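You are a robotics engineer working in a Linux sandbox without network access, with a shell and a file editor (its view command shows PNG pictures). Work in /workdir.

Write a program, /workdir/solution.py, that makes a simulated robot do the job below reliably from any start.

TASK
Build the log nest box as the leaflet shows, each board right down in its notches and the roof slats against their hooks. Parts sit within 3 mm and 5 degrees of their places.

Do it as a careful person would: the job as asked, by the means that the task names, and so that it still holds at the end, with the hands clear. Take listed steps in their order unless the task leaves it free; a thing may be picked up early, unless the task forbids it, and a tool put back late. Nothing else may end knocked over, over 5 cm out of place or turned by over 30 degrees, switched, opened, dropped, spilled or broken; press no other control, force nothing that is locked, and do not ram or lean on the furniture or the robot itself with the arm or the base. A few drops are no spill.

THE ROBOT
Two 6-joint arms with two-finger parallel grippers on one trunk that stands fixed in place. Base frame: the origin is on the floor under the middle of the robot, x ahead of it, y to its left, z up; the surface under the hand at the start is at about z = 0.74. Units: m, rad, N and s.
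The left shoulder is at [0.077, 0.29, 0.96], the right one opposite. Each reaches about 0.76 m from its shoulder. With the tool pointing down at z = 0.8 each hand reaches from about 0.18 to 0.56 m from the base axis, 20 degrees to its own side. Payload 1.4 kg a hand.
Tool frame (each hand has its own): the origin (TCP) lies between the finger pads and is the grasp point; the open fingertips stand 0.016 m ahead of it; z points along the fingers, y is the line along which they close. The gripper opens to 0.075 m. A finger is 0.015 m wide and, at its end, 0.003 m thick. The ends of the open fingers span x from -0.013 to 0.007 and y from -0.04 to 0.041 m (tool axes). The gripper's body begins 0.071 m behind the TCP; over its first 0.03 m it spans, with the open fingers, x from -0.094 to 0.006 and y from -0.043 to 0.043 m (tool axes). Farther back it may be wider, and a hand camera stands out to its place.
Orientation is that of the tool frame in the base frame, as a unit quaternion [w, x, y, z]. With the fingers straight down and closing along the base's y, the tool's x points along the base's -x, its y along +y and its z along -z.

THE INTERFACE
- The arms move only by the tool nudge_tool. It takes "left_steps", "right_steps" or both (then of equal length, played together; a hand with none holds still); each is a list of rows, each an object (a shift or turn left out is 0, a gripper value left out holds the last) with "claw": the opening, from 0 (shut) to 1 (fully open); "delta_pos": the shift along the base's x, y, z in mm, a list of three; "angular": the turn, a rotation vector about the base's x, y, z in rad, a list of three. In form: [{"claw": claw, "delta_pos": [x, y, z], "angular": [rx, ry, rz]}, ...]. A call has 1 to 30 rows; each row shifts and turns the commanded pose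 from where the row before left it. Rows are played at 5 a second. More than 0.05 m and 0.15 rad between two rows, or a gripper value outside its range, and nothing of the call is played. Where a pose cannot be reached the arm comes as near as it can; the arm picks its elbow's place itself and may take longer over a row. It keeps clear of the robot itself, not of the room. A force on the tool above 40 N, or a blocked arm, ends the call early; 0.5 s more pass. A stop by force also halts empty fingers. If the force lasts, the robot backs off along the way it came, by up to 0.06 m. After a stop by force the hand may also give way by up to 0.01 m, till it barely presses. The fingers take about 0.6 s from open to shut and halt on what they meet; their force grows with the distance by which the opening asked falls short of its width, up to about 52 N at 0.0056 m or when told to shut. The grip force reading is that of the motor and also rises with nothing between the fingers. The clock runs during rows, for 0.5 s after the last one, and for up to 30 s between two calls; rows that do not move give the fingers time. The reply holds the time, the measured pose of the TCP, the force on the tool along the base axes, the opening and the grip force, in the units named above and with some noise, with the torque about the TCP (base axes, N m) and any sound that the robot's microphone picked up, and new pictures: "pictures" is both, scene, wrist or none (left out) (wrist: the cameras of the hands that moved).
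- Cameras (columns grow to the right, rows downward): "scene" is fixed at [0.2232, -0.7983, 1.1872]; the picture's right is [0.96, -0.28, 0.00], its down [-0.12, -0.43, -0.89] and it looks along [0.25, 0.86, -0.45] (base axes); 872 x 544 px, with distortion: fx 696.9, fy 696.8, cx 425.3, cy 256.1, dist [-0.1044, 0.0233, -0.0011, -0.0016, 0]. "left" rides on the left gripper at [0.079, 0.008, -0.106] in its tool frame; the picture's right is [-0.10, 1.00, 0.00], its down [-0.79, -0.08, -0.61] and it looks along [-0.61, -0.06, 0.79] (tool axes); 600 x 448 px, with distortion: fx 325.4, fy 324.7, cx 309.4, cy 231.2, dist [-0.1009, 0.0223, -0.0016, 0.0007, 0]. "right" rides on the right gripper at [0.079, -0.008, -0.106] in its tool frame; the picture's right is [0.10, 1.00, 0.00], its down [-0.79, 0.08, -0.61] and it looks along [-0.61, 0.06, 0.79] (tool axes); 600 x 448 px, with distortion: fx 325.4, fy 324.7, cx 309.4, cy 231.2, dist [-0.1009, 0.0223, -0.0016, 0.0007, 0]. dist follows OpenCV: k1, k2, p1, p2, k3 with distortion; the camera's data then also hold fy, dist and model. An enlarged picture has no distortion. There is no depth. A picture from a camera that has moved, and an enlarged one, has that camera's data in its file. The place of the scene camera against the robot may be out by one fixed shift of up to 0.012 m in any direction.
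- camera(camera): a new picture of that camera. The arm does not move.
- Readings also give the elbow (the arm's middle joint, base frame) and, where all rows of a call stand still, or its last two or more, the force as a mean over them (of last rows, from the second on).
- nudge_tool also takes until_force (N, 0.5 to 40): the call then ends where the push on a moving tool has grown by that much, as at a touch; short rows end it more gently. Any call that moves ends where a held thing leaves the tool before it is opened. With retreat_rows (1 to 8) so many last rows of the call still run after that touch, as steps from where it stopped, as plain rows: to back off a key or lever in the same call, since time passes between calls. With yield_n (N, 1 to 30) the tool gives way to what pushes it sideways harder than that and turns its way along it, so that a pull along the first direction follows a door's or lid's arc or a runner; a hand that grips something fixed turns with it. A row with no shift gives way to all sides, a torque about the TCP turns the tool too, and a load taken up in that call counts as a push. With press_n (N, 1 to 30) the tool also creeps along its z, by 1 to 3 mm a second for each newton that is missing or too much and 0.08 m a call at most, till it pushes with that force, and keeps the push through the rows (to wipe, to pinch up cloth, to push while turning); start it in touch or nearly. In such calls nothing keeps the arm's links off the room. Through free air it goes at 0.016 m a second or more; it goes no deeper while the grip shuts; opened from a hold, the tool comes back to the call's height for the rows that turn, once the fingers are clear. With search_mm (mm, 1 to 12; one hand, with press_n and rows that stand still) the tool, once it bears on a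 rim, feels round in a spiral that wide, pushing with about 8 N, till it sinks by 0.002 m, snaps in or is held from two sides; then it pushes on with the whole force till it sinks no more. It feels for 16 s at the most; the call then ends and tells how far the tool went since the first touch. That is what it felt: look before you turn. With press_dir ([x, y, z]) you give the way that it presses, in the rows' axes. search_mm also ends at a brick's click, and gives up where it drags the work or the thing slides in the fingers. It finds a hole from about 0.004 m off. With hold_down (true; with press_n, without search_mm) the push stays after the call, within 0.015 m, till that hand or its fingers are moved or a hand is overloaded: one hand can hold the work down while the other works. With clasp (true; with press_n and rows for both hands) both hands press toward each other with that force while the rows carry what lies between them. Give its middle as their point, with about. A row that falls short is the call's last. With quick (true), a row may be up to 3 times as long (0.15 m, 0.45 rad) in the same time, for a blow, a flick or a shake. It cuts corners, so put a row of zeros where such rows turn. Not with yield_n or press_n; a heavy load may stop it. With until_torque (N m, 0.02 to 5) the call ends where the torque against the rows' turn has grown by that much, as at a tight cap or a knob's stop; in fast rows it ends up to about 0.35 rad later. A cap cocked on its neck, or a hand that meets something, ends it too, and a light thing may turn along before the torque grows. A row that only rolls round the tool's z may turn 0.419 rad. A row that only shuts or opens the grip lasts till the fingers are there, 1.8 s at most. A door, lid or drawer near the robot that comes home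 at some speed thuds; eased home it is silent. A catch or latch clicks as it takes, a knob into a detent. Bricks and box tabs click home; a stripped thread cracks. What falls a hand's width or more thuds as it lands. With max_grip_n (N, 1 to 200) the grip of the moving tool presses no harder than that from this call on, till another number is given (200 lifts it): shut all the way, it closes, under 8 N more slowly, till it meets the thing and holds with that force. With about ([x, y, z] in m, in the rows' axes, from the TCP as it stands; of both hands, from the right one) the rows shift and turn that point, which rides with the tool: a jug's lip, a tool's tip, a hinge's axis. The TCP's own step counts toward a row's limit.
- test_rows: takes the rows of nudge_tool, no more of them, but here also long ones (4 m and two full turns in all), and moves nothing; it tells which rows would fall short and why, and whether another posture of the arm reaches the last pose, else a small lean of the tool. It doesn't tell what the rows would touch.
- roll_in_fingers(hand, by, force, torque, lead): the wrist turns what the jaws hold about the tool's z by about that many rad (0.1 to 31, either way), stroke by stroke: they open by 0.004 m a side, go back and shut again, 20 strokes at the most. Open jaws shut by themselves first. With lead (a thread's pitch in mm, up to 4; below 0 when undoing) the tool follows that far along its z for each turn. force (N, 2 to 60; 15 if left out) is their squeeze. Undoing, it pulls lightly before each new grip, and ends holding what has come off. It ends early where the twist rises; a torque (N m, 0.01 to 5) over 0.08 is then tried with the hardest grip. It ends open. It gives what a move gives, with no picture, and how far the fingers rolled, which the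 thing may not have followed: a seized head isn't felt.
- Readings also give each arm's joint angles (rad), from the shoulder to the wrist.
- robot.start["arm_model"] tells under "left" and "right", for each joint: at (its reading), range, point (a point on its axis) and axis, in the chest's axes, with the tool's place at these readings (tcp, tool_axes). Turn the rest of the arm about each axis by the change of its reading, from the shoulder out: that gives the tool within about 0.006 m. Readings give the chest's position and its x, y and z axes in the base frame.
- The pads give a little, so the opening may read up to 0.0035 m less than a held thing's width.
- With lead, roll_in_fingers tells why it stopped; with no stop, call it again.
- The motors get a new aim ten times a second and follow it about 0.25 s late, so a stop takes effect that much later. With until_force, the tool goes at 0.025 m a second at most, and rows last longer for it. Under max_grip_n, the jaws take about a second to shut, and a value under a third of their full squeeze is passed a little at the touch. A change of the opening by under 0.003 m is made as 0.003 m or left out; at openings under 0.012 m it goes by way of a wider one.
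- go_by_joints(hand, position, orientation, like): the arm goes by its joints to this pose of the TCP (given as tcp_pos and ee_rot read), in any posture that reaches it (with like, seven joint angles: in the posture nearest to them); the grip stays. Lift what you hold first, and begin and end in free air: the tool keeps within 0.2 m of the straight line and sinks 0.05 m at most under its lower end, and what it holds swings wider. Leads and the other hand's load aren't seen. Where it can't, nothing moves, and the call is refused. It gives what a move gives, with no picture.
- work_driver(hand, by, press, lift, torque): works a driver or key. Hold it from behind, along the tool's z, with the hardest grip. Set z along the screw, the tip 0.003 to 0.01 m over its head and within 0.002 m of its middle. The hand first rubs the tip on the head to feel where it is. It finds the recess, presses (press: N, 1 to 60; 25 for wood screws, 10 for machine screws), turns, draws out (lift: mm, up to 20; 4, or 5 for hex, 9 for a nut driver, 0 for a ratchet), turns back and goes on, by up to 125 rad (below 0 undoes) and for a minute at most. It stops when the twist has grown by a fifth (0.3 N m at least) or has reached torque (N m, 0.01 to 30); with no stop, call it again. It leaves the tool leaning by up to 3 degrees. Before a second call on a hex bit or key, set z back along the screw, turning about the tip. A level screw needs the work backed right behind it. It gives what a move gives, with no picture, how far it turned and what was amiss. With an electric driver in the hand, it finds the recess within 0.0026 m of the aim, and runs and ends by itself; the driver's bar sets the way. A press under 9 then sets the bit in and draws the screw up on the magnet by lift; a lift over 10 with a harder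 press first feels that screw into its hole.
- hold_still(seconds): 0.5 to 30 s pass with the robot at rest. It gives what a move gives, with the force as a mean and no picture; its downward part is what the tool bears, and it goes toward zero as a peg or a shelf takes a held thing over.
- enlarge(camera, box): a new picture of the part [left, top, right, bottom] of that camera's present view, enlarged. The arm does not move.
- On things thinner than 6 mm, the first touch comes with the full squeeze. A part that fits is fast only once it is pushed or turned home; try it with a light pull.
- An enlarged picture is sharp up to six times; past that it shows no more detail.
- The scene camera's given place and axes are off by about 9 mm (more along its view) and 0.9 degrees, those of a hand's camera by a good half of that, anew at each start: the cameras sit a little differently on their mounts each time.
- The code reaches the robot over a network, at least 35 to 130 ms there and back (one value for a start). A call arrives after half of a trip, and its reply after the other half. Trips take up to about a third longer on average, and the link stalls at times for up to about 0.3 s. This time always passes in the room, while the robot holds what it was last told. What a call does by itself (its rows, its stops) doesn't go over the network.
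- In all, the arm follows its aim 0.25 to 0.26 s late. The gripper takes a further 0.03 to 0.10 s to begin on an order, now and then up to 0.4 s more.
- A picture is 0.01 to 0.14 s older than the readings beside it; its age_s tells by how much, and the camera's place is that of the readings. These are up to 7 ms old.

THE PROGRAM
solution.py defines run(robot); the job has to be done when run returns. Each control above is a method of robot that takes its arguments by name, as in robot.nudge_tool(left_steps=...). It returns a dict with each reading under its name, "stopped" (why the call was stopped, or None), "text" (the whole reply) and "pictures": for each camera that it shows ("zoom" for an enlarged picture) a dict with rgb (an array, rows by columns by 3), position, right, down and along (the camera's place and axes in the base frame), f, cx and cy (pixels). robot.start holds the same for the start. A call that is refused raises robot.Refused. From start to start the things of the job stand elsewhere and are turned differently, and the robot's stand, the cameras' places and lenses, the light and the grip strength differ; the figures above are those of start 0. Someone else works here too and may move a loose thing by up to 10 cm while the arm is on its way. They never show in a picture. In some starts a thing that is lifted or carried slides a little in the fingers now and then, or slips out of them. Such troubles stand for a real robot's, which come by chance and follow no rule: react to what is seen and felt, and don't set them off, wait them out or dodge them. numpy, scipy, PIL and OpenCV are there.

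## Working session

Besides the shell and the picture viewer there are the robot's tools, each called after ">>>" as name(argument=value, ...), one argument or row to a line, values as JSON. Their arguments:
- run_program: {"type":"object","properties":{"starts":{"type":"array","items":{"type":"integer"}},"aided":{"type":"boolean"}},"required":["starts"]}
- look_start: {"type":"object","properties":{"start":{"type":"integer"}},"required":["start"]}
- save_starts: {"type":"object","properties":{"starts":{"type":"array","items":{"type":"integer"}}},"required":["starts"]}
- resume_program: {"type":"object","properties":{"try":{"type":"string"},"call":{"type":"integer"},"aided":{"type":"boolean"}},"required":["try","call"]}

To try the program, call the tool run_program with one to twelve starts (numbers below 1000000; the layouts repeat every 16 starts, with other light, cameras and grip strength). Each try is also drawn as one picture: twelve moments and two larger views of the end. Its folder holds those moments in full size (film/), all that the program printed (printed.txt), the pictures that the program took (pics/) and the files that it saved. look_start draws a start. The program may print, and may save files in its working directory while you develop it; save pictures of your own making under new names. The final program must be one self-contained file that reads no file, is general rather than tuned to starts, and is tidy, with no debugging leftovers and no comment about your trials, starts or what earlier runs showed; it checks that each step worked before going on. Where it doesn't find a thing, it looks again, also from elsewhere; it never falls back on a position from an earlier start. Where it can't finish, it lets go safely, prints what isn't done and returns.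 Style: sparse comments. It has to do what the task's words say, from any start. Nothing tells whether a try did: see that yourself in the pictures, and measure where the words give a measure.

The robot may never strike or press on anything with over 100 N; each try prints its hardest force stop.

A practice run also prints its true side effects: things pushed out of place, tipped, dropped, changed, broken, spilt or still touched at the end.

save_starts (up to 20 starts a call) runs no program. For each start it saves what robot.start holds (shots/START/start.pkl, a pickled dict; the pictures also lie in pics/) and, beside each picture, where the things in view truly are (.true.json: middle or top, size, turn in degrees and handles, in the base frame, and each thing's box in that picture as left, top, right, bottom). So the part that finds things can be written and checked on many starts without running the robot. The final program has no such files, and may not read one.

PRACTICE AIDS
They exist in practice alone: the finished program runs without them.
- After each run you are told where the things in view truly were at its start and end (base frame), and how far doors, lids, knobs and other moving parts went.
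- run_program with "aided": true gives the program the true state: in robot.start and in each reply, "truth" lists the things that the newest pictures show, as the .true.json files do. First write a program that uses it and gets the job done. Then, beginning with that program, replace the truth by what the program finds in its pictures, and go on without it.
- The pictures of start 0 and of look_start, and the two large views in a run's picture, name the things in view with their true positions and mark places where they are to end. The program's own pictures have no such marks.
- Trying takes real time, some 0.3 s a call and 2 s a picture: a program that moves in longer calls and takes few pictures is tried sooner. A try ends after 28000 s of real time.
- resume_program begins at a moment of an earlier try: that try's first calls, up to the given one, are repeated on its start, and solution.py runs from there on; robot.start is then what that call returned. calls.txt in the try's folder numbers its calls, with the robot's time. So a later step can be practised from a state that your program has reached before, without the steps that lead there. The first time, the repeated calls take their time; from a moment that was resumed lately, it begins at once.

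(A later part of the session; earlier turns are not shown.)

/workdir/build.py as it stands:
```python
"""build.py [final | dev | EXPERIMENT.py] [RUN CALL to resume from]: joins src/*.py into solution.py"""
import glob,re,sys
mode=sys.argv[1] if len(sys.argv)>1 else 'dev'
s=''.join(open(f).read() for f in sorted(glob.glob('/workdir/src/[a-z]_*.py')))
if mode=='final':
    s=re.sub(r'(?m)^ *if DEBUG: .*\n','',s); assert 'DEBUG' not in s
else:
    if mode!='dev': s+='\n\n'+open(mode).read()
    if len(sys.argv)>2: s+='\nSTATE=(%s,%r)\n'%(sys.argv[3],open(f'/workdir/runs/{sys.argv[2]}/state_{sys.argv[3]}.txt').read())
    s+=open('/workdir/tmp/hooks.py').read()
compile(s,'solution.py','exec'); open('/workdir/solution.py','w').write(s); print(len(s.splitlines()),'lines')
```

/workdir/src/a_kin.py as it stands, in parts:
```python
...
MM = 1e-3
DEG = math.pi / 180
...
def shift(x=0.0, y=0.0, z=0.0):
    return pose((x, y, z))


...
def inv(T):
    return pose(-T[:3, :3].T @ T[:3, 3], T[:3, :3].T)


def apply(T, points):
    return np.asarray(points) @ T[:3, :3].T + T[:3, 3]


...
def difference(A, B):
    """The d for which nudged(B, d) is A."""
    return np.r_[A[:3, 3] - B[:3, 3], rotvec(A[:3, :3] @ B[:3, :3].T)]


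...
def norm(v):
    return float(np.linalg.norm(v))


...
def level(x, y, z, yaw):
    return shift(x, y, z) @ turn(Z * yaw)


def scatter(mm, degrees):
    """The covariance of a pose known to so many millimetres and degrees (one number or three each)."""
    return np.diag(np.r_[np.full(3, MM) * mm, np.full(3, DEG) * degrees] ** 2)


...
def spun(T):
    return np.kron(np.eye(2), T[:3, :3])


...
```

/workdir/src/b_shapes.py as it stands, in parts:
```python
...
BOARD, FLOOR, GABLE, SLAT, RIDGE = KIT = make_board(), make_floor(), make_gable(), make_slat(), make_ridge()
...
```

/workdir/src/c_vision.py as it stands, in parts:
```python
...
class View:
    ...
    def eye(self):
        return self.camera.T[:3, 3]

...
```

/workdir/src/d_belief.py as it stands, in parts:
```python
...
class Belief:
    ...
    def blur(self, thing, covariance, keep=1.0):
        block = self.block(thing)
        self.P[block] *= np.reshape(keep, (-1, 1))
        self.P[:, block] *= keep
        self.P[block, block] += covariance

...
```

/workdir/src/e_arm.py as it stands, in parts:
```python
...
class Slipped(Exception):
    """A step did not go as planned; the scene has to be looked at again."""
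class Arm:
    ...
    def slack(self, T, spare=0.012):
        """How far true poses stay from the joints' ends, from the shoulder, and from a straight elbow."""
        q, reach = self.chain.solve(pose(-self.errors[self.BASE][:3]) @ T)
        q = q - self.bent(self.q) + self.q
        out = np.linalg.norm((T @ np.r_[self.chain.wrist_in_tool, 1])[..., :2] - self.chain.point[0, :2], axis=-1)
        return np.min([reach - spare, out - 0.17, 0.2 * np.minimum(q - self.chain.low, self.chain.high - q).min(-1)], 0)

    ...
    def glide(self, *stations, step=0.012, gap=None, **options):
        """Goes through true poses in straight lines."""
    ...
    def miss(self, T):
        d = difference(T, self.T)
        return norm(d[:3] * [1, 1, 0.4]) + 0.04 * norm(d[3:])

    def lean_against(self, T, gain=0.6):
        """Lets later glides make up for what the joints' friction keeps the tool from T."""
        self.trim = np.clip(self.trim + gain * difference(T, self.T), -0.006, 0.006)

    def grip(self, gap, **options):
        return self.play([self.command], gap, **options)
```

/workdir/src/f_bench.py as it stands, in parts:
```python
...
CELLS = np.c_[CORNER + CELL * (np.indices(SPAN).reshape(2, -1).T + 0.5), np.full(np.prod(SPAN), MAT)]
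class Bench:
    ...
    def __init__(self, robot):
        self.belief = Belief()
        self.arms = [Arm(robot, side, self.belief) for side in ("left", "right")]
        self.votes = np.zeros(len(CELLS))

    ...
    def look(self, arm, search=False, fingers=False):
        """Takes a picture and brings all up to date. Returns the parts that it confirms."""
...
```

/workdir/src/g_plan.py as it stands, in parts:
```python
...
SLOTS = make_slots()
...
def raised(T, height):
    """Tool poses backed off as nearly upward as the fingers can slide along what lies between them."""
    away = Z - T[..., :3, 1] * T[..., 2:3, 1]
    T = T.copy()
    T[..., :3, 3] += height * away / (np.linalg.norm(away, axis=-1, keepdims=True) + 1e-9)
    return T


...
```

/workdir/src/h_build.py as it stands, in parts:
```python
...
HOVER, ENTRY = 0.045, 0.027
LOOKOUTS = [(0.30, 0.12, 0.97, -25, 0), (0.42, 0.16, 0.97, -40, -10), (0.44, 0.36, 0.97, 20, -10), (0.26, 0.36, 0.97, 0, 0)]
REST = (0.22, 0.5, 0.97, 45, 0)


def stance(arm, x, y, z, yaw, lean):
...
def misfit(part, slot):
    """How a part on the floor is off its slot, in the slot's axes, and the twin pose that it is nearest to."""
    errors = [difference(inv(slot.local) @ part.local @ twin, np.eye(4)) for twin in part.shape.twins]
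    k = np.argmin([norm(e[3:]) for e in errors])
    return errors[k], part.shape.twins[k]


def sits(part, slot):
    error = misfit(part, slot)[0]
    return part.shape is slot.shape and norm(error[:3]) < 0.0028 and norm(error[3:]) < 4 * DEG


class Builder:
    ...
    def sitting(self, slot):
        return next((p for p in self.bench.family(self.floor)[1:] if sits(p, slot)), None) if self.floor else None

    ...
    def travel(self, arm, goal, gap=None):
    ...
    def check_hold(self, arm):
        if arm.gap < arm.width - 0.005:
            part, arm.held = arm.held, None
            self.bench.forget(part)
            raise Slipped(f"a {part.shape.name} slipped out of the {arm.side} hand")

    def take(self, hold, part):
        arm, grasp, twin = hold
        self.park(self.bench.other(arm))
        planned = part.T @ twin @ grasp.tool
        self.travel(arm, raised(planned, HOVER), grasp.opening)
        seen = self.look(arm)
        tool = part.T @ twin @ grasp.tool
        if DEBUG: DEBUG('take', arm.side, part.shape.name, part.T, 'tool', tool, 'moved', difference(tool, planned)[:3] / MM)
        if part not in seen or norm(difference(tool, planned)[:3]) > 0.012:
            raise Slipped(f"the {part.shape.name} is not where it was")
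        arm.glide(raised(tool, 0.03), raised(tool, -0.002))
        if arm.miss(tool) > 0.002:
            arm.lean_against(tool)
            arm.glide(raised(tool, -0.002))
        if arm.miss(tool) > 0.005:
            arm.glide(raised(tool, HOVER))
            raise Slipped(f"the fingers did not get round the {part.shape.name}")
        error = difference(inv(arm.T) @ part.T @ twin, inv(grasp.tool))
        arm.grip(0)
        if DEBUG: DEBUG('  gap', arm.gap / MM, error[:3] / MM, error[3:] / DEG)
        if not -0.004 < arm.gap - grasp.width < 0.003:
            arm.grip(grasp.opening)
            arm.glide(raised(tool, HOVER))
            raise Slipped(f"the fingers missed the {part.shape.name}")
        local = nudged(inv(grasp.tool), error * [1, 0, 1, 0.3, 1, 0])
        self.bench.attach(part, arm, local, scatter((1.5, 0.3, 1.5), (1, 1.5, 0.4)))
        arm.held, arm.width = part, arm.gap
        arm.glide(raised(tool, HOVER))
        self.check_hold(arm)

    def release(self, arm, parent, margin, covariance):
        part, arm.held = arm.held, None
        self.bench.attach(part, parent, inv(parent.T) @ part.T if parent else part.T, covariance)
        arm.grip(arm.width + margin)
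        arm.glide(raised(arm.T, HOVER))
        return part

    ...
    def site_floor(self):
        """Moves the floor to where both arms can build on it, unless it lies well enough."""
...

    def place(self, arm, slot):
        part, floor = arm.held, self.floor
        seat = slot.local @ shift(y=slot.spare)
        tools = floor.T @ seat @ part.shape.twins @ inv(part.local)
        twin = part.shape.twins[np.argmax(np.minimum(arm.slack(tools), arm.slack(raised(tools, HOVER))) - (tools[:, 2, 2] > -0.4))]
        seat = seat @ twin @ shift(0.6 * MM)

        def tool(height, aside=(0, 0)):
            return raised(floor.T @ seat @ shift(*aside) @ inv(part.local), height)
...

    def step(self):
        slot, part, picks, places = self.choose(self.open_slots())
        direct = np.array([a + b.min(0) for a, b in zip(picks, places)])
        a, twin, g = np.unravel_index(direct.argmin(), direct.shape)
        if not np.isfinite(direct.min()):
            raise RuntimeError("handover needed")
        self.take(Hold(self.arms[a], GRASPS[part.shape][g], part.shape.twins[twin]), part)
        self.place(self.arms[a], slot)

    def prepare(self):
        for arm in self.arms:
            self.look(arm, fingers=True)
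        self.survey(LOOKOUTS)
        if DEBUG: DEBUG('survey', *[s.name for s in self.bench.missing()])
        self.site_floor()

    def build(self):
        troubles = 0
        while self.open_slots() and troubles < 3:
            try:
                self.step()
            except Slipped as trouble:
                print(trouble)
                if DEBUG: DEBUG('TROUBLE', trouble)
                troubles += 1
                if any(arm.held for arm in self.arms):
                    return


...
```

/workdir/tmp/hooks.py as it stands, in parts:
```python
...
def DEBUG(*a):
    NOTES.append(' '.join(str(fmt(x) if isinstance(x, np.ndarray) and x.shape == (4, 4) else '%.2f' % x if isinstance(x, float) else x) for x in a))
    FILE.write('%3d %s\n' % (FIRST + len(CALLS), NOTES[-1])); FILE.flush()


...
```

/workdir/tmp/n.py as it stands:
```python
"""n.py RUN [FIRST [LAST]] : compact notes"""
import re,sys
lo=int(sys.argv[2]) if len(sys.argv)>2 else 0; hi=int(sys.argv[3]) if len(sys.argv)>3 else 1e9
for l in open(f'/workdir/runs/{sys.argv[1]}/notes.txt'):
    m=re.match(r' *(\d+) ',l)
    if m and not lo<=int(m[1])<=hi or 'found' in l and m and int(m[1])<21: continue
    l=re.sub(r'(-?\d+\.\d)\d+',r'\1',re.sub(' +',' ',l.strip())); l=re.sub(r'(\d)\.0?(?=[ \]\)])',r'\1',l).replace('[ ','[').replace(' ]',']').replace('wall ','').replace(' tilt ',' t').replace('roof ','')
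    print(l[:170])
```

View /workdir/tmp/a.png

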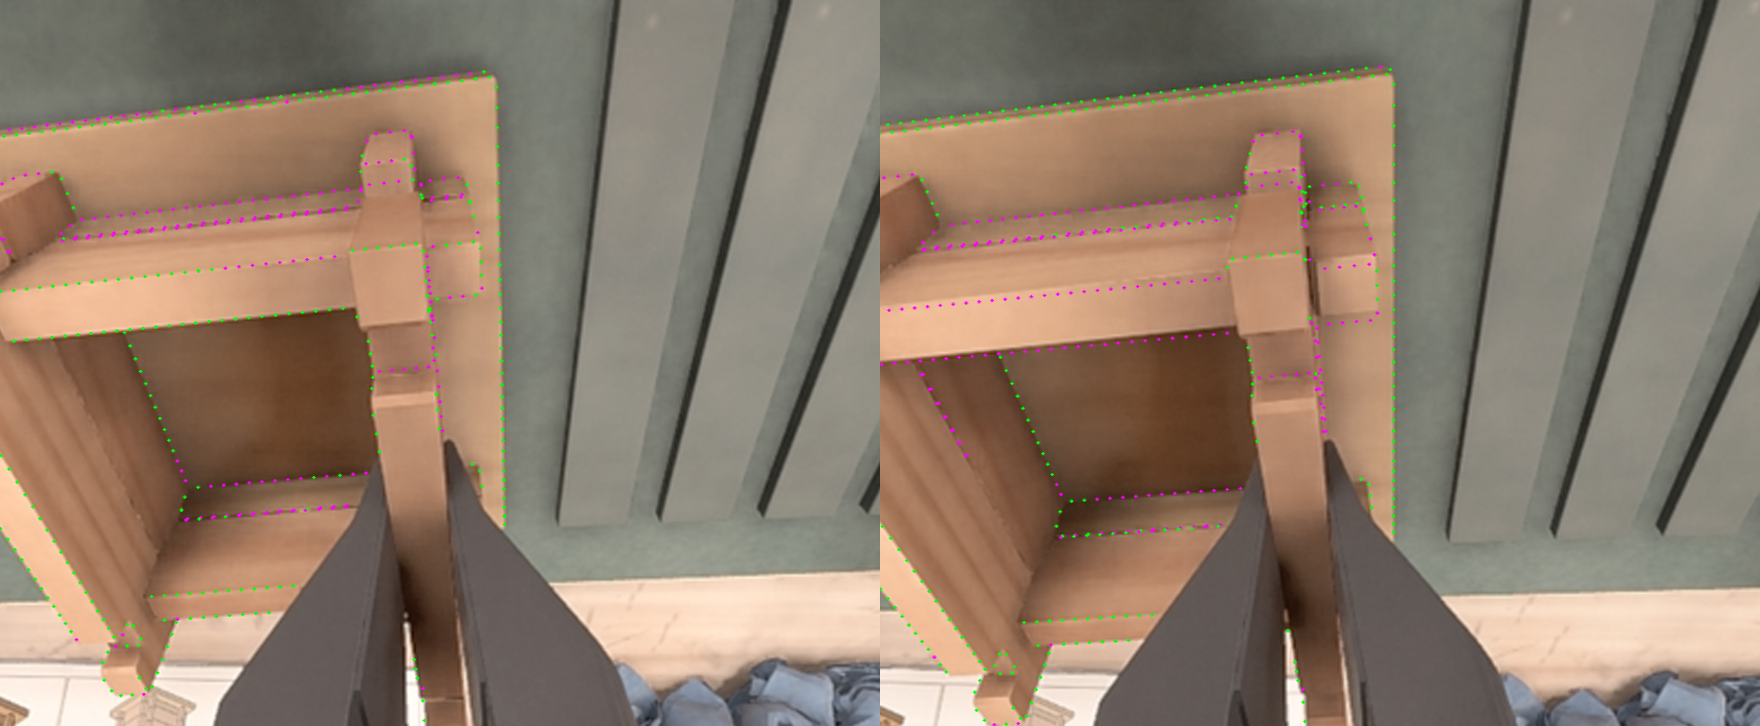

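```bash
cd /workdir && python - <<'EOF'
s=open('src/e_arm.py').read()
a=s.index("    def lean_against"); b=s.index("    def grip(")
s=s[:a]+'''    def allow_for_lag(self, gain, axes=(1, 1, 0, 1, 1, 1)):
        """Lets later glides make up for how far the joints' friction now keeps the tool from its command."""
        self.trim = np.clip(gain * difference(self.command, self.read) * axes, -0.004, 0.004)

'''+s[b:]
open('src/e_arm.py','w').write(s)
s=open('src/h_build.py').read()
s=s.replace('''        arm.glide(raised(tool, 0.03), raised(tool, -0.002))
        if arm.miss(tool) > 0.002:
            arm.lean_against(tool)
            arm.glide(raised(tool, -0.002))
''','''        arm.glide(raised(tool, 0.03), raised(tool, -0.001))
        if arm.miss(tool) > 0.002 or part.shape is SLAT:
            arm.allow_for_lag(0.8, 1)
            arm.glide(tool)
''')
a=s.index("    def place(self"); b=s.index("    def step(self")
s=s[:a]+'''    def supports(self, slot):
        """The two parts that a slot's part rests on, each with the slot that it sits in."""
        return [(self.sitting(s), s) for s in SLOTS if s.stage == min(slot.stage - 1, 5) and self.sitting(s)]

    def seat(self, slot):
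        """The slot's pose, following the play in the notches of the parts under it."""
        moved = np.zeros((2, 3))
        for part, below in self.supports(slot):
            end = int((inv(slot.local) @ below.local)[0, 3] > 0)
            joint = np.array([0.104 * end - 0.052, 0, -0.015 * (slot.shape is BOARD)])
            moved[end] = apply(inv(slot.local) @ part.local @ misfit(part, below)[1] @ inv(below.local) @ slot.local, joint) - joint
        return self.floor.T @ slot.local @ level(*moved.mean(0)[:2], 0, (moved[1, 1] - moved[0, 1]) / 0.104)

    def look_after_touch(self, arm, slot):
        self.belief.blur(self.floor, scatter((1, 1, 0), (0, 0, 0.5)))
        for part, _ in self.supports(slot):
            self.belief.blur(part, spun(part.local) @ scatter((0.3, 0.4, 0.2), (0.8, 0.1, 0.2)) @ spun(part.local).T)
        if arm.held:
            self.check_hold(arm)
            self.belief.blur(arm.held, scatter((1, 0.1, 1), (0.3, 1.5, 0.2)))
        return self.look(arm)

    def place(self, arm, slot):
        part, floor = arm.held, self.floor
        tools = floor.T @ slot.local @ part.shape.twins @ inv(part.local)
        twin = part.shape.twins[np.argmax(np.minimum(arm.slack(tools), arm.slack(raised(tools, HOVER))) - (tools[:, 2, 2] > -0.4))]

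        def seat():
            return self.seat(slot) @ shift(y=slot.spare) @ twin @ shift(0.4 * MM)

        def tool(height, aside=(0, 0)):
            return raised(seat() @ shift(*aside) @ inv(part.local), height)

        self.travel(arm, tool(HOVER))
        self.look(arm)
        arm.glide(tool(ENTRY))
        seen = self.look(arm)
        if DEBUG: DEBUG('  entry', part in seen, floor in seen, 'off', difference(inv(seat()) @ part.T, np.eye(4))[:3] / MM, 'play', (inv(floor.T @ slot.local) @ self.seat(slot))[:2, 3] / MM)
        arm.allow_for_lag(0.6)
        arm.glide(tool(ENTRY - 0.005), tool(-0.007), step=0.008)
        misses = []
        while True:
            self.look_after_touch(arm, slot)
            off = difference(inv(seat()) @ part.T, np.eye(4))
            if DEBUG: DEBUG('  down', off[:3] / MM, off[3:] / DEG, arm.force, 'play', (inv(floor.T @ slot.local) @ self.seat(slot))[:2, 3] / MM)
            if off[2] + 0.05 * abs(off[4]) < 0.003:
                break
            misses.append(off[:2])
            if len(misses) > 10:
                arm.glide(tool(HOVER))
                raise Slipped(f"the {part.shape.name} would not go down")
            aside = min(NEARBY, key=lambda a: (norm(a) / 0.0015) ** 2 + sum(2.5 * 0.5 ** (norm(a - m) / MM) ** 2 for m in misses))
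            arm.allow_for_lag(0.9)
            above = tool(off[2] + 0.05 * abs(off[4]) + 0.009, aside)
            arm.glide(above, above, above, tool(-0.007, aside), step=0.008)
        self.release(arm, floor, 0.009 if part.shape is SLAT else 0.016, scatter(1.2, 1.2))
        self.look_after_touch(arm, slot)
        if DEBUG: DEBUG('  placed', misfit(part, slot)[0][:3] / MM, misfit(part, slot)[0][3:] / DEG, part.doubts, floor.T)
        if sits(part, slot):
            for lower, _ in self.supports(slot):
                lower.buried = True

'''+s[b:]
s=s.replace("REST = (0.22, 0.5, 0.97, 45, 0)\n","REST = (0.22, 0.5, 0.97, 45, 0)\nNEARBY = np.array(list(itertools.product(np.arange(-3, 4) * 0.7 * MM, repeat=2)))\n")
s=s.replace('''        self.site_floor()

    def build''','''
    def build''').replace('''    def step(self):
''','''    def step(self):
        if not self.bench.sited:
            self.site_floor()
            self.bench.sited = True
''')
open('src/h_build.py','w').write(s)
s=open('src/f_bench.py').read()
s=s.replace("self.votes = np.zeros(len(CELLS))","self.votes, self.sited = np.zeros(len(CELLS)), False")
open('src/f_bench.py','w').write(s)
EOF
python build.py
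```

```text
1609 lines
```

>>> run_program(
  starts=[0,23],
)

```text
start 0: the program ran to its end; ended at 268 s after 201 calls; force stops 0; side effects: none; picture: runs/018_start0/film.png
truly, at the start (base frame, m): nest box floor middle [0.393, 0.032, 0.767], turned -26.0 degrees; notched wall board middle [0.27, 0.191, 0.77], turned 0.0 degrees; notched wall board middle [0.442, 0.19, 0.77], turned 0.0 degrees; notched wall board middle [0.27, 0.236, 0.77], turned 0.0 degrees; notched wall board middle [0.442, 0.235, 0.77], turned 0.0 degrees; notched wall board middle [0.27, 0.281, 0.77], turned 0.0 degrees; notched wall board middle [0.442, 0.28, 0.77], turned 0.0 degrees; notched wall board middle [0.27, 0.326, 0.77], turned 0.0 degrees; notched wall board middle [0.442, 0.325, 0.77], turned 0.0 degrees; notched wall board middle [0.27, 0.371, 0.77], turned 0.0 degrees; notched wall board middle [0.442, 0.37, 0.77], turned 0.0 degrees; entrance gable middle [0.272, -0.329, 0.781], turned 0.0 degrees; plain gable middle [0.44, -0.33, 0.781], turned 0.0 degrees; green roof slat middle [0.271, -0.159, 0.757], turned -90.0 degrees; green roof slat middle [0.441, -0.16, 0.757], turned -90.0 degrees; green roof slat middle [0.271, -0.239, 0.757], turned -90.0 degrees
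truly, at the end (base frame, m): nest box floor middle [0.407, 0.041, 0.767], turned -110.0 degrees; notched wall board middle [0.359, 0.059, 0.805], turned -111.0 degrees; notched wall board middle [0.426, 0.09, 0.785], turned -20.0 degrees; notched wall board middle [0.456, 0.023, 0.805], turned 69.0 degrees; notched wall board middle [0.389, -0.008, 0.785], turned -20.0 degrees; notched wall board middle [0.389, -0.008, 0.825], turned -20.0 degrees; notched wall board middle [0.426, 0.089, 0.825], turned -20.0 degrees; notched wall board middle [0.456, 0.022, 0.845], turned 69.0 degrees; notched wall board middle [0.359, 0.058, 0.845], turned -111.0 degrees; notched wall board middle [0.426, 0.089, 0.865], turned -20.0 degrees; notched wall board middle [0.39, -0.009, 0.865], turned -20.0 degrees; entrance gable middle [0.272, -0.329, 0.781], turned 0.0 degrees; plain gable middle [0.457, 0.022, 0.896], turned 69.0 degrees; green roof slat middle [0.271, -0.159, 0.757], turned -90.0 degrees; green roof slat middle [0.441, -0.16, 0.757], turned -90.0 degrees; green roof slat middle [0.271, -0.239, 0.757], turned -90.0 degrees
Traceback (most recent call last):
  File "solution.py", line 1604, in run
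    inner_run(Recorder(robot))
    ~~~~~~~~~^^^^^^^^^^^^^^^^^
  File "solution.py", line 1516, in run
    builder.build()
    ~~~~~~~~~~~~~^^
  File "solution.py", line 1504, in build
    self.step()
    ~~~~~~~~~^^
  File "solution.py", line 1585, in <lambda>
    Builder.step = lambda self: (snapshot(self.bench), plain_step(self))[1]
                                                       ~~~~~~~~~~^^^^^^
  File "solution.py", line 1490, in step
    raise RuntimeError("handover needed")
RuntimeError: handover needed

calls 201, real 631 s, in calls 588 s

start 23: the program ran to its end; ended at 325 s after 228 calls; force stops 0; side effects: none; picture: runs/018_start23/film.png
truly, at the start (base frame, m): nest box floor middle [0.414, 0.0, 0.767], turned 91.0 degrees; notched wall board middle [0.299, 0.153, 0.77], turned -2.0 degrees; notched wall board middle [0.471, 0.146, 0.77], turned -2.0 degrees; notched wall board middle [0.301, 0.198, 0.77], turned -2.0 degrees; notched wall board middle [0.473, 0.191, 0.77], turned -2.0 degrees; notched wall board middle [0.303, 0.243, 0.77], turned -2.0 degrees; notched wall board middle [0.475, 0.236, 0.77], turned -2.0 degrees; notched wall board middle [0.305, 0.288, 0.77], turned -2.0 degrees; notched wall board middle [0.476, 0.281, 0.77], turned -2.0 degrees; notched wall board middle [0.306, 0.333, 0.77], turned -2.0 degrees; notched wall board middle [0.478, 0.326, 0.77], turned -2.0 degrees; entrance gable middle [0.282, -0.367, 0.781], turned -2.0 degrees; plain gable middle [0.45, -0.373, 0.781], turned -2.0 degrees; green roof slat middle [0.287, -0.197, 0.757], turned -92.0 degrees; green roof slat middle [0.457, -0.204, 0.757], turned -92.0 degrees; green roof slat middle [0.284, -0.277, 0.757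], turned -92.0 degrees
truly, at the end (base frame, m): nest box floor middle [0.414, 0.0, 0.767], turned 91.0 degrees; notched wall board middle [0.413, 0.052, 0.785], turned 1.0 degrees; notched wall board middle [0.415, -0.052, 0.785], turned 1.0 degrees; notched wall board middle [0.362, -0.001, 0.805], turned -89.0 degrees; notched wall board middle [0.466, 0.0, 0.805], turned -89.0 degrees; notched wall board middle [0.413, 0.051, 0.825], turned 1.0 degrees; notched wall board middle [0.415, -0.053, 0.825], turned 1.0 degrees; notched wall board middle [0.363, -0.001, 0.845], turned -89.0 degrees; notched wall board middle [0.467, 0.001, 0.845], turned -89.0 degrees; notched wall board middle [0.413, 0.052, 0.865], turned 1.0 degrees; notched wall board middle [0.416, -0.052, 0.865], turned 1.0 degrees; green roof slat middle [0.287, -0.197, 0.757], turned -92.0 degrees; green roof slat middle [0.416, -0.058, 0.895], turned -89.0 degrees; green roof slat middle [0.284, -0.277, 0.757], turned -92.0 degrees; green roof slat middle [0.454, -0.283, 0.757], turned -92.0 degrees; walnut ridge beam middle [0.257, -0.021, 0.77], turned -92.0 degrees
the fingers did not get round the roof slat
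the fingers did not get round the roof slat
the fingers did not get round the roof slat
calls 228, real 691 s, in calls 644 s
```

```bash
cd /workdir && for s in 0 23; do python tmp/n.py 018_start$s 0 175| grep -E "down|refind|sites|REACH" | cut -d'[' -f1,2 | sed 's/down //' | paste -sd' '; done;  python tmp/n.py 018_start0 176 | head -24; python tmp/n.py 018_start23 170
```

```text
20 sites 240 (391 36.5 749.9 | 154.3 t0) 13.1 (405 45 750 | 70 t0) 5.8 33 set (405.6 46.1 750 | -110 t0) (405 45 750 | -110 t0) 45 [0.4 -0.1 -0.1]  59 [0.7 0.1 -0.4]  73 [0.1 -0.3 -0.3]  87 [-0.4 -0.1 -0.9]  101 [0.2 -0 0.4]  115 [0 -0.2 -0.8]  130 [0.2 1.7 9.6]  132 [0.9 -1.6 6.9]  134 [0.1 0.1 0.4]  148 [-0.7 1.8 8.3]  150 [-0.4 -2.1 7.7]  152 [-0.3 -0.2 -0.7]  167 [-0.3 -0.5 -0] 
20 sites 228 (412.4 -3.1 749.9 | -89.2 t0.1) 9 (412.4 -3.1 749.9 | -89.2 t0.1) 9.0 32 [-0 -0.2 -0.1]  46 [0 -0.2 -0.1]  61 [0.9 0.2 1.1]  76 [0.1 -0.4 0.6]  90 [1.5 -0.7 8.3]  92 [-1.2 -0.4 -0.5]  106 [-1.2 -0.3 -0.1]  120 [-0 0.2 1.1]  134 [-0 -0.1 0.3]  149 [-0.3 -0.2 0.4]  163 [-0.6 -0.2 -0.4] 
179 entry True True off [-1.5 0.8 27] play [1.1 -1]
181 down [1.8 -0.5 8.7] [0.2 -0 -0] [4.5 -1.2 9.5] play [0.9 -1]
183 down [-0.1 -0.2 -0.6] [0.1 -0.1 -0] [2.1 -1 6.5] play [1 -1.1]
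186 placed [1.4 -1.3 -0.5] [-0.1 -0.3 -0] 0 (405 45.9 750 | -110 t0)
186 choose gable 5 0.2
189 take right gable (440.3 -325.2 750 | -179.8 t0.2) tool (409.4 -325.2 785.7 | -179.7 t19.9) moved [-0 0 0]
191 gap 11 [1.7 -0.2 1.4] [-0 0.3 0.1]
196 entry True True off [-3.3 -0 21.7] play [1.5 0.9]
198 down [0.2 -0.6 -0.4] [-0.1 0.1 -0] [3.3 2.1 5] play [1.5 1]
201 placed [1.1 1.5 -0.3] [0 -0.3 -0.2] 0 (405.4 46 750 | -109.9 t0)
201 choose gable 5 6.3
201 Traceback (most recent call last):
File "solution.py", line 1604, in run
inner_run(Recorder(robot))
~~~~~~~~~^^^^^^^^^^^^^^^^^
File "solution.py", line 1516, in run
builder.build()
~~~~~~~~~~~~~^^
File "solution.py", line 1504, in build
self.step()
~~~~~~~~~^^
File "solution.py", line 1585, in <lambda>
Builder.step = lambda self: (snapshot(self.bench), plain_step(self))[1]
~~~~~~~~~~^^^^^^
171 gap 11.2 [0.5 0.6 1.1] [-0.1 0.2 0]
176 entry True True off [-2.3 4.1 21.6] play [1.5 0.3]
178 down [0.8 -0.5 0] [-0.4 -0.1 0] [5.7 3.7 4.9] play [1.4 0.4]
181 placed [0.3 1 0.3] [0.3 0.2 0.4] 0 (412.9 -2.6 750 | -89.1 t0.2)
181 choose gable 5 0.4
183 take right gable (280.8 -371.1 750 | -2.1 t0.1) tool (255.2 -370.2 785.9 | 177.9 t0.1) moved [-0 -0.3 -0]
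186 gap 10.9 [-0 0.1 0] [0.1 0.1 -0]
191 entry True True off [-1.2 0.5 27.2] play [1.6 0.4]
193 down [0.1 0.2 0.5] [0 -0.3 0] [0.9 0 4.6] play [1.5 0.5]
196 placed [0.8 0.3 0.6] [0 0.5 0.5] 0 (412.7 -2.5 750 | -89.3 t0.2)
196 choose slat 6 0.0
198 take right slat (456.2 -206.5 754 | -2.1 t0.1) tool (440 -205.9 768.5 | 177.9 t10) moved [-0 0 0]
201 gap 37 [0 -0.8 0.3] [0 0 -0]
206 entry True True off [-0.4 0.7 29.9] play [1 -0.4]
208 down [0.6 1.8 -1.1] [0.2 -0.2 0] [-1.8 -2.8 1.4] play [1 -0.2]
211 placed [2 0.2 -1.4] [0.3 -0.4 0.2] 0 (412.7 -2.8 750 | -89.3 t0.1)
211 choose slat 6 2.4
215 take left slat (286.1 -200.4 754 | -2.1 t0.1) tool (281.9 -200.2 768 | -2.1 t10) moved [-0 -0 -0]
216 REACH row 2 (row 2: the arm would meet the robot's body; short by 0 m and 0 rad)
217 REACH row 1 (row 1: the arm would meet the robot's body; short by 0 m and 0 rad)
218 TROUBLE the fingers did not get round the slat
218 choose slat 6 2.4
220 take left slat (286.1 -200.4 754 | -2.1 t0.1) tool (281.9 -200.2 768 | -2.1 t10) moved [0 0 -0]
221 REACH row 1 (row 1: the arm would meet the robot's body; short by 0 m and 0 rad)
222 REACH row 1 (row 1: the arm would meet the robot's body; short by 0 m and 0 rad)
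223 TROUBLE the fingers did not get round the slat
223 choose slat 6 2.4
225 take left slat (286.2 -200.4 754 | -2.1 t0.1) tool (281.9 -200.2 768 | -2.1 t10) moved [0 -0 -0]
226 REACH row 1 (row 1: the arm would meet the robot's body; short by 0 m and 0 rad)
227 REACH row 1 (row 1: the arm would meet the robot's body; short by 0 m and 0 rad)
228 TROUBLE the fingers did not get round the slat
```

View /workdir/runs/018_start23/film.png

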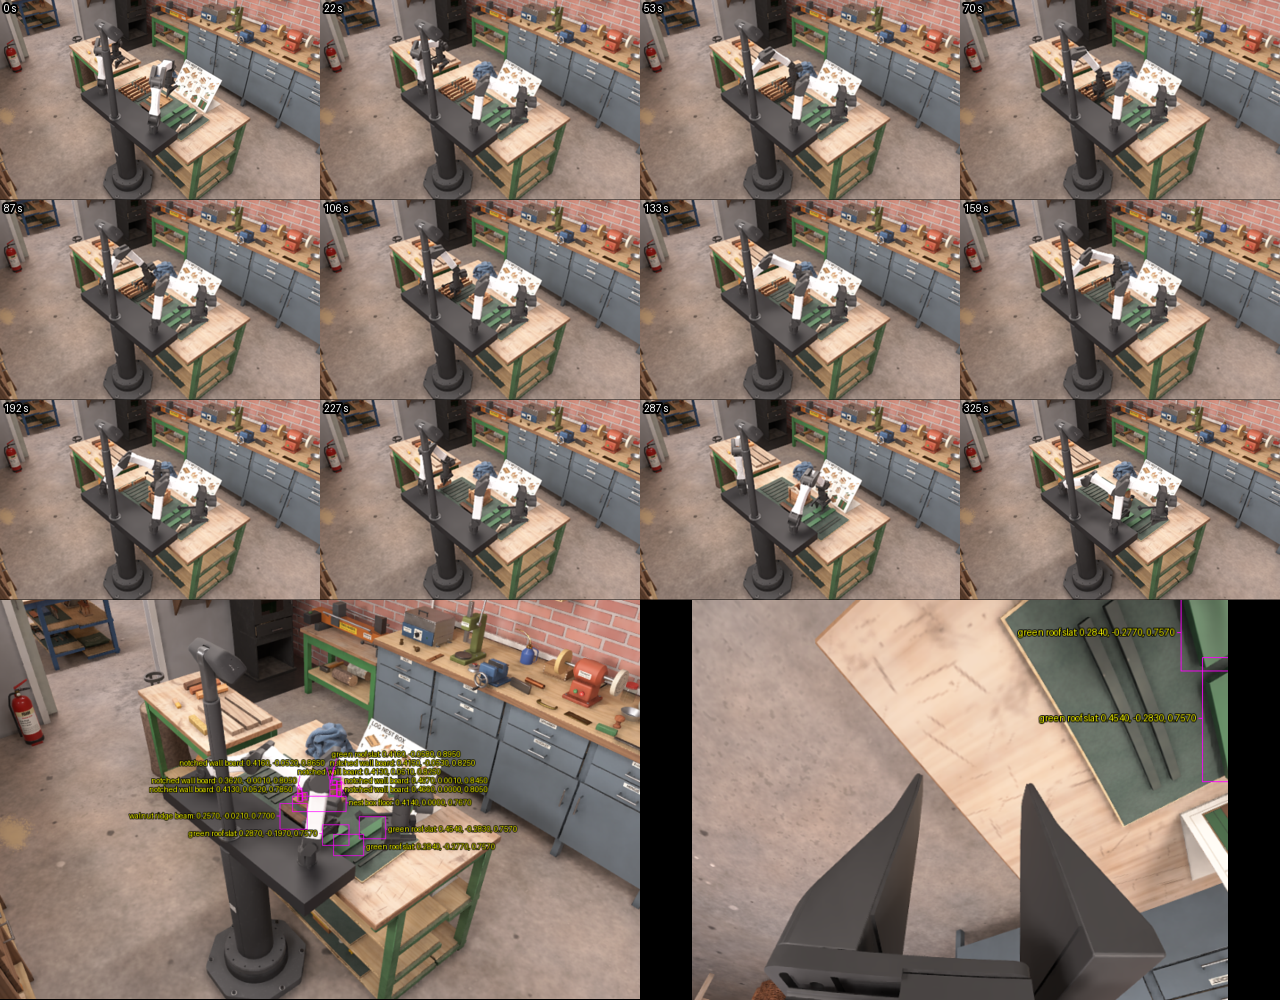

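```bash
cd /workdir && ls -la . src tmp runs | head -150 && wc -l src/*.py
```

```text
.:
total 116
drwxr-xr-x  8 agent agent  4096 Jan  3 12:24 .
drwxr-xr-x 22 root  root   4096 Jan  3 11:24 ..
-rw-r--r--  1 agent agent   675 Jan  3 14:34 build.py
drwxr-xr-x  2 agent agent  4096 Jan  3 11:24 pics
drwxr-xr-x 39 agent agent  4096 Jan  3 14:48 runs
drwxr-xr-x 18 agent agent  4096 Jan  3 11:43 shots
-rw-r--r--  1 agent agent 77376 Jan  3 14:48 solution.py
drwxr-xr-x  2 agent agent  4096 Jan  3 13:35 src
drwxr-xr-x  3 agent agent  4096 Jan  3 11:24 start0
drwxr-xr-x  2 agent agent  4096 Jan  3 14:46 tmp

runs:
total 156
drwxr-xr-x 39 agent agent 4096 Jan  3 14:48 .
drwxr-xr-x  8 agent agent 4096 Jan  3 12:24 ..
drwxr-xr-x  3 agent agent 4096 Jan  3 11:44 002_start1
drwxr-xr-x  4 agent agent 4096 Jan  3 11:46 003_start0
drwxr-xr-x  4 agent agent 4096 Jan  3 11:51 004_start0
drwxr-xr-x  4 agent agent 4096 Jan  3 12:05 005_start0
drwxr-xr-x  4 agent agent 4096 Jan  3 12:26 006_start1
drwxr-xr-x  4 agent agent 4096 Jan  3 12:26 006_start10
drwxr-xr-x  4 agent agent 4096 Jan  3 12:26 006_start13
drwxr-xr-x  4 agent agent 4096 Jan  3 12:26 006_start15
drwxr-xr-x  4 agent agent 4096 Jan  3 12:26 006_start3
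drwxr-xr-x  4 agent agent 4096 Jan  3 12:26 006_start4
drwxr-xr-x  4 agent agent 4096 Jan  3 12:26 006_start5
drwxr-xr-x  4 agent agent 4096 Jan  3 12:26 006_start8
drwxr-xr-x  4 agent agent 4096 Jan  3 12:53 007_start0
drwxr-xr-x  4 agent agent 4096 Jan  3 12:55 008_start17
drwxr-xr-x  4 agent agent 4096 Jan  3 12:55 008_start18
drwxr-xr-x  4 agent agent 4096 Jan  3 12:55 008_start19
drwxr-xr-x  4 agent agent 4096 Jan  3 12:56 008_start22
drwxr-xr-x  4 agent agent 4096 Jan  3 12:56 008_start23
drwxr-xr-x  4 agent agent 4096 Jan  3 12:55 008_start25
drwxr-xr-x  4 agent agent 4096 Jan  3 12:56 008_start27
drwxr-xr-x  4 agent agent 4096 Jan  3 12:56 008_start28
drwxr-xr-x  4 agent agent 4096 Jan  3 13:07 009_start0
drwxr-xr-x  4 agent agent 4096 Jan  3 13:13 010_start5
drwxr-xr-x  4 agent agent 4096 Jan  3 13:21 011_start0
drwxr-xr-x  4 agent agent 4096 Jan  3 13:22 011_start7
drwxr-xr-x  4 agent agent 4096 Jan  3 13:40 012_start0
drwxr-xr-x  4 agent agent 4096 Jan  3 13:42 012_start23
drwxr-xr-x  4 agent agent 4096 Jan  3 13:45 013_start0
drwxr-xr-x  4 agent agent 4096 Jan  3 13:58 014_start0
drwxr-xr-x  4 agent agent 4096 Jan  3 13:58 014_start23
drwxr-xr-x  4 agent agent 4096 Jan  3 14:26 015_start0
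drwxr-xr-x  4 agent agent 4096 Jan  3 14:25 015_start23
drwxr-xr-x  4 agent agent 4096 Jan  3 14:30 016_start0
drwxr-xr-x  4 agent agent 4096 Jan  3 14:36 017_start0
drwxr-xr-x  4 agent agent 4096 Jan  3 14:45 017_start23
drwxr-xr-x  4 agent agent 4096 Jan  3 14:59 018_start0
drwxr-xr-x  4 agent agent 4096 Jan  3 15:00 018_start23

src:
total 100
drwxr-xr-x 2 agent agent  4096 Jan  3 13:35 .
drwxr-xr-x 8 agent agent  4096 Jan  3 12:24 ..
-rw-r--r-- 1 agent agent  5881 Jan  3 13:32 a_kin.py
-rw-r--r-- 1 agent agent  7881 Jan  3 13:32 b_shapes.py
-rw-r--r-- 1 agent agent 16586 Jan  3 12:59 c_vision.py
-rw-r--r-- 1 agent agent  2470 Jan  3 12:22 d_belief.py
-rw-r--r-- 1 agent agent  7872 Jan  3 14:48 e_arm.py
-rw-r--r-- 1 agent agent 12596 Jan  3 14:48 f_bench.py
-rw-r--r-- 1 agent agent  8331 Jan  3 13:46 g_plan.py
-rw-r--r-- 1 agent agent 12744 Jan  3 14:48 h_build.py

tmp:
total 117900
drwxr-xr-x 2 agent agent     4096 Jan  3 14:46 .
drwxr-xr-x 8 agent agent     4096 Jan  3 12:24 ..
-rw-r--r-- 1 agent agent  1289249 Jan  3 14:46 a.png
-rw-r--r-- 1 agent agent   998969 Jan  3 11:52 b.png
-rw-r--r-- 1 agent agent    86059 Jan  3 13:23 cal0.pkl
-rw-r--r-- 1 agent agent    86059 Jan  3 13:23 cal7.pkl
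-rw-r--r-- 1 agent agent      558 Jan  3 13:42 calls.py
-rw-r--r-- 1 agent agent 93219975 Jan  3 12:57 col.pkl
-rw-r--r-- 1 agent agent     2761 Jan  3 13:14 dev.py
-rw-r--r-- 1 agent agent      967 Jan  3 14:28 exp10.py
-rw-r--r-- 1 agent agent     2548 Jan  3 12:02 exp2.py
-rw-r--r-- 1 agent agent      470 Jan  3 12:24 exp3.py
-rw-r--r-- 1 agent agent     3253 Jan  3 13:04 exp4.py
-rw-r--r-- 1 agent agent      477 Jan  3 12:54 exp5.py
-rw-r--r-- 1 agent agent      980 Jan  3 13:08 exp6.py
-rw-r--r-- 1 agent agent      988 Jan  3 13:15 exp7.py
-rw-r--r-- 1 agent agent      565 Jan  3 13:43 exp8.py
-rw-r--r-- 1 agent agent     2117 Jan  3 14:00 exp9.py
-rw-r--r-- 1 agent agent 12880574 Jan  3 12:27 fing.pkl
-rw-r--r-- 1 agent agent     3015 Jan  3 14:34 hooks.py
-rw-r--r-- 1 agent agent      714 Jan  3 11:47 kin0.py
-rw-r--r-- 1 agent agent      902 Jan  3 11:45 list.py
-rw-r--r-- 1 agent agent      532 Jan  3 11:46 m.py
-rw-r--r-- 1 agent agent     1042 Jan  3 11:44 mont.py
-rw-r--r-- 1 agent agent      551 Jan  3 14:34 n.py
-rw-r--r-- 1 agent agent      455 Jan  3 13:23 o1.txt
-rw-r--r-- 1 agent agent     1955 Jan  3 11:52 rect.py
-rw-r--r-- 1 agent agent     1337 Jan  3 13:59 rp.py
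-rw-r--r-- 1 agent agent  2929416 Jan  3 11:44 scene0.png
-rw-r--r-- 1 agent agent  3004954 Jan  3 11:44 scene1.png
-rw-r--r-- 1 agent agent  2860009 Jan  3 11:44 scene2.png
-rw-r--r-- 1 agent agent  3102310 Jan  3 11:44 scene3.png
-rw-r--r-- 1 agent agent      580 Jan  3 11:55 t1.py
-rw-r--r-- 1 agent agent      491 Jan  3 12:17 t10.py
-rw-r--r-- 1 agent agent     1597 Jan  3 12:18 t11.py
-rw-r--r-- 1 agent agent      584 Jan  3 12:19 t12.py
-rw-r--r-- 1 agent agent      647 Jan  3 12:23 t13.py
-rw-r--r-- 1 agent agent      770 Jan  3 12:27 t14.py
-rw-r--r-- 1 agent agent     2758 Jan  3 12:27 t15.py
-rw-r--r-- 1 agent agent     1744 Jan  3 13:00 t16.py
-rw-r--r-- 1 agent agent     1595 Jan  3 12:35 t17.py
-rw-r--r-- 1 agent agent      329 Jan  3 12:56 t18.py
-rw-r--r-- 1 agent agent     1873 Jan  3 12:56 t19.py
-rw-r--r-- 1 agent agent      620 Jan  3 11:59 t2.py
-rw-r--r-- 1 agent agent     1091 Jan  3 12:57 t20.py
-rw-r--r-- 1 agent agent      349 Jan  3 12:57 t21.py
-rw-r--r-- 1 agent agent     1057 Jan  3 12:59 t22.py
-rw-r--r-- 1 agent agent     1010 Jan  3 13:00 t23.py
-rw-r--r-- 1 agent agent      741 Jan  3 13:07 t24.py
-rw-r--r-- 1 agent agent      806 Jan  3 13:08 t25.py
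-rw-r--r-- 1 agent agent     1779 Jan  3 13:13 t26.py
-rw-r--r-- 1 agent agent      770 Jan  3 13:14 t27.py
-rw-r--r-- 1 agent agent     1143 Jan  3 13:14 t28.py
-rw-r--r-- 1 agent agent     1176 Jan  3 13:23 t29.py
-rw-r--r-- 1 agent agent     2133 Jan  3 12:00 t3.py
-rw-r--r-- 1 agent agent      796 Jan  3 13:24 t30.py
-rw-r--r-- 1 agent agent      857 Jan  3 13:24 t31.py
-rw-r--r-- 1 agent agent     1338 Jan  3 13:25 t32.py
-rw-r--r-- 1 agent agent      733 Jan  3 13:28 t33.py
-rw-r--r-- 1 agent agent      841 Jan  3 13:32 t34.py
-rw-r--r-- 1 agent agent      966 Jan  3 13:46 t35.py
-rw-r--r-- 1 agent agent      573 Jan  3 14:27 t36.py
-rw-r--r-- 1 agent agent      735 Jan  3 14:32 t37.py
-rw-r--r-- 1 agent agent      671 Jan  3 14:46 t38.py
-rw-r--r-- 1 agent agent     1608 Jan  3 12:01 t4.py
-rw-r--r-- 1 agent agent     1986 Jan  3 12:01 t5.py
-rw-r--r-- 1 agent agent      813 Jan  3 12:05 t6.py
-rw-r--r-- 1 agent agent      545 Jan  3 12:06 t7.py
-rw-r--r-- 1 agent agent     1721 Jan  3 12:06 t8.py
-rw-r--r-- 1 agent agent     1911 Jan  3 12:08 t9.py
  167 src/a_kin.py
  174 src/b_shapes.py
  301 src/c_vision.py
   62 src/d_belief.py
  152 src/e_arm.py
  240 src/f_bench.py
  159 src/g_plan.py
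  261 src/h_build.py
 1516 total
```

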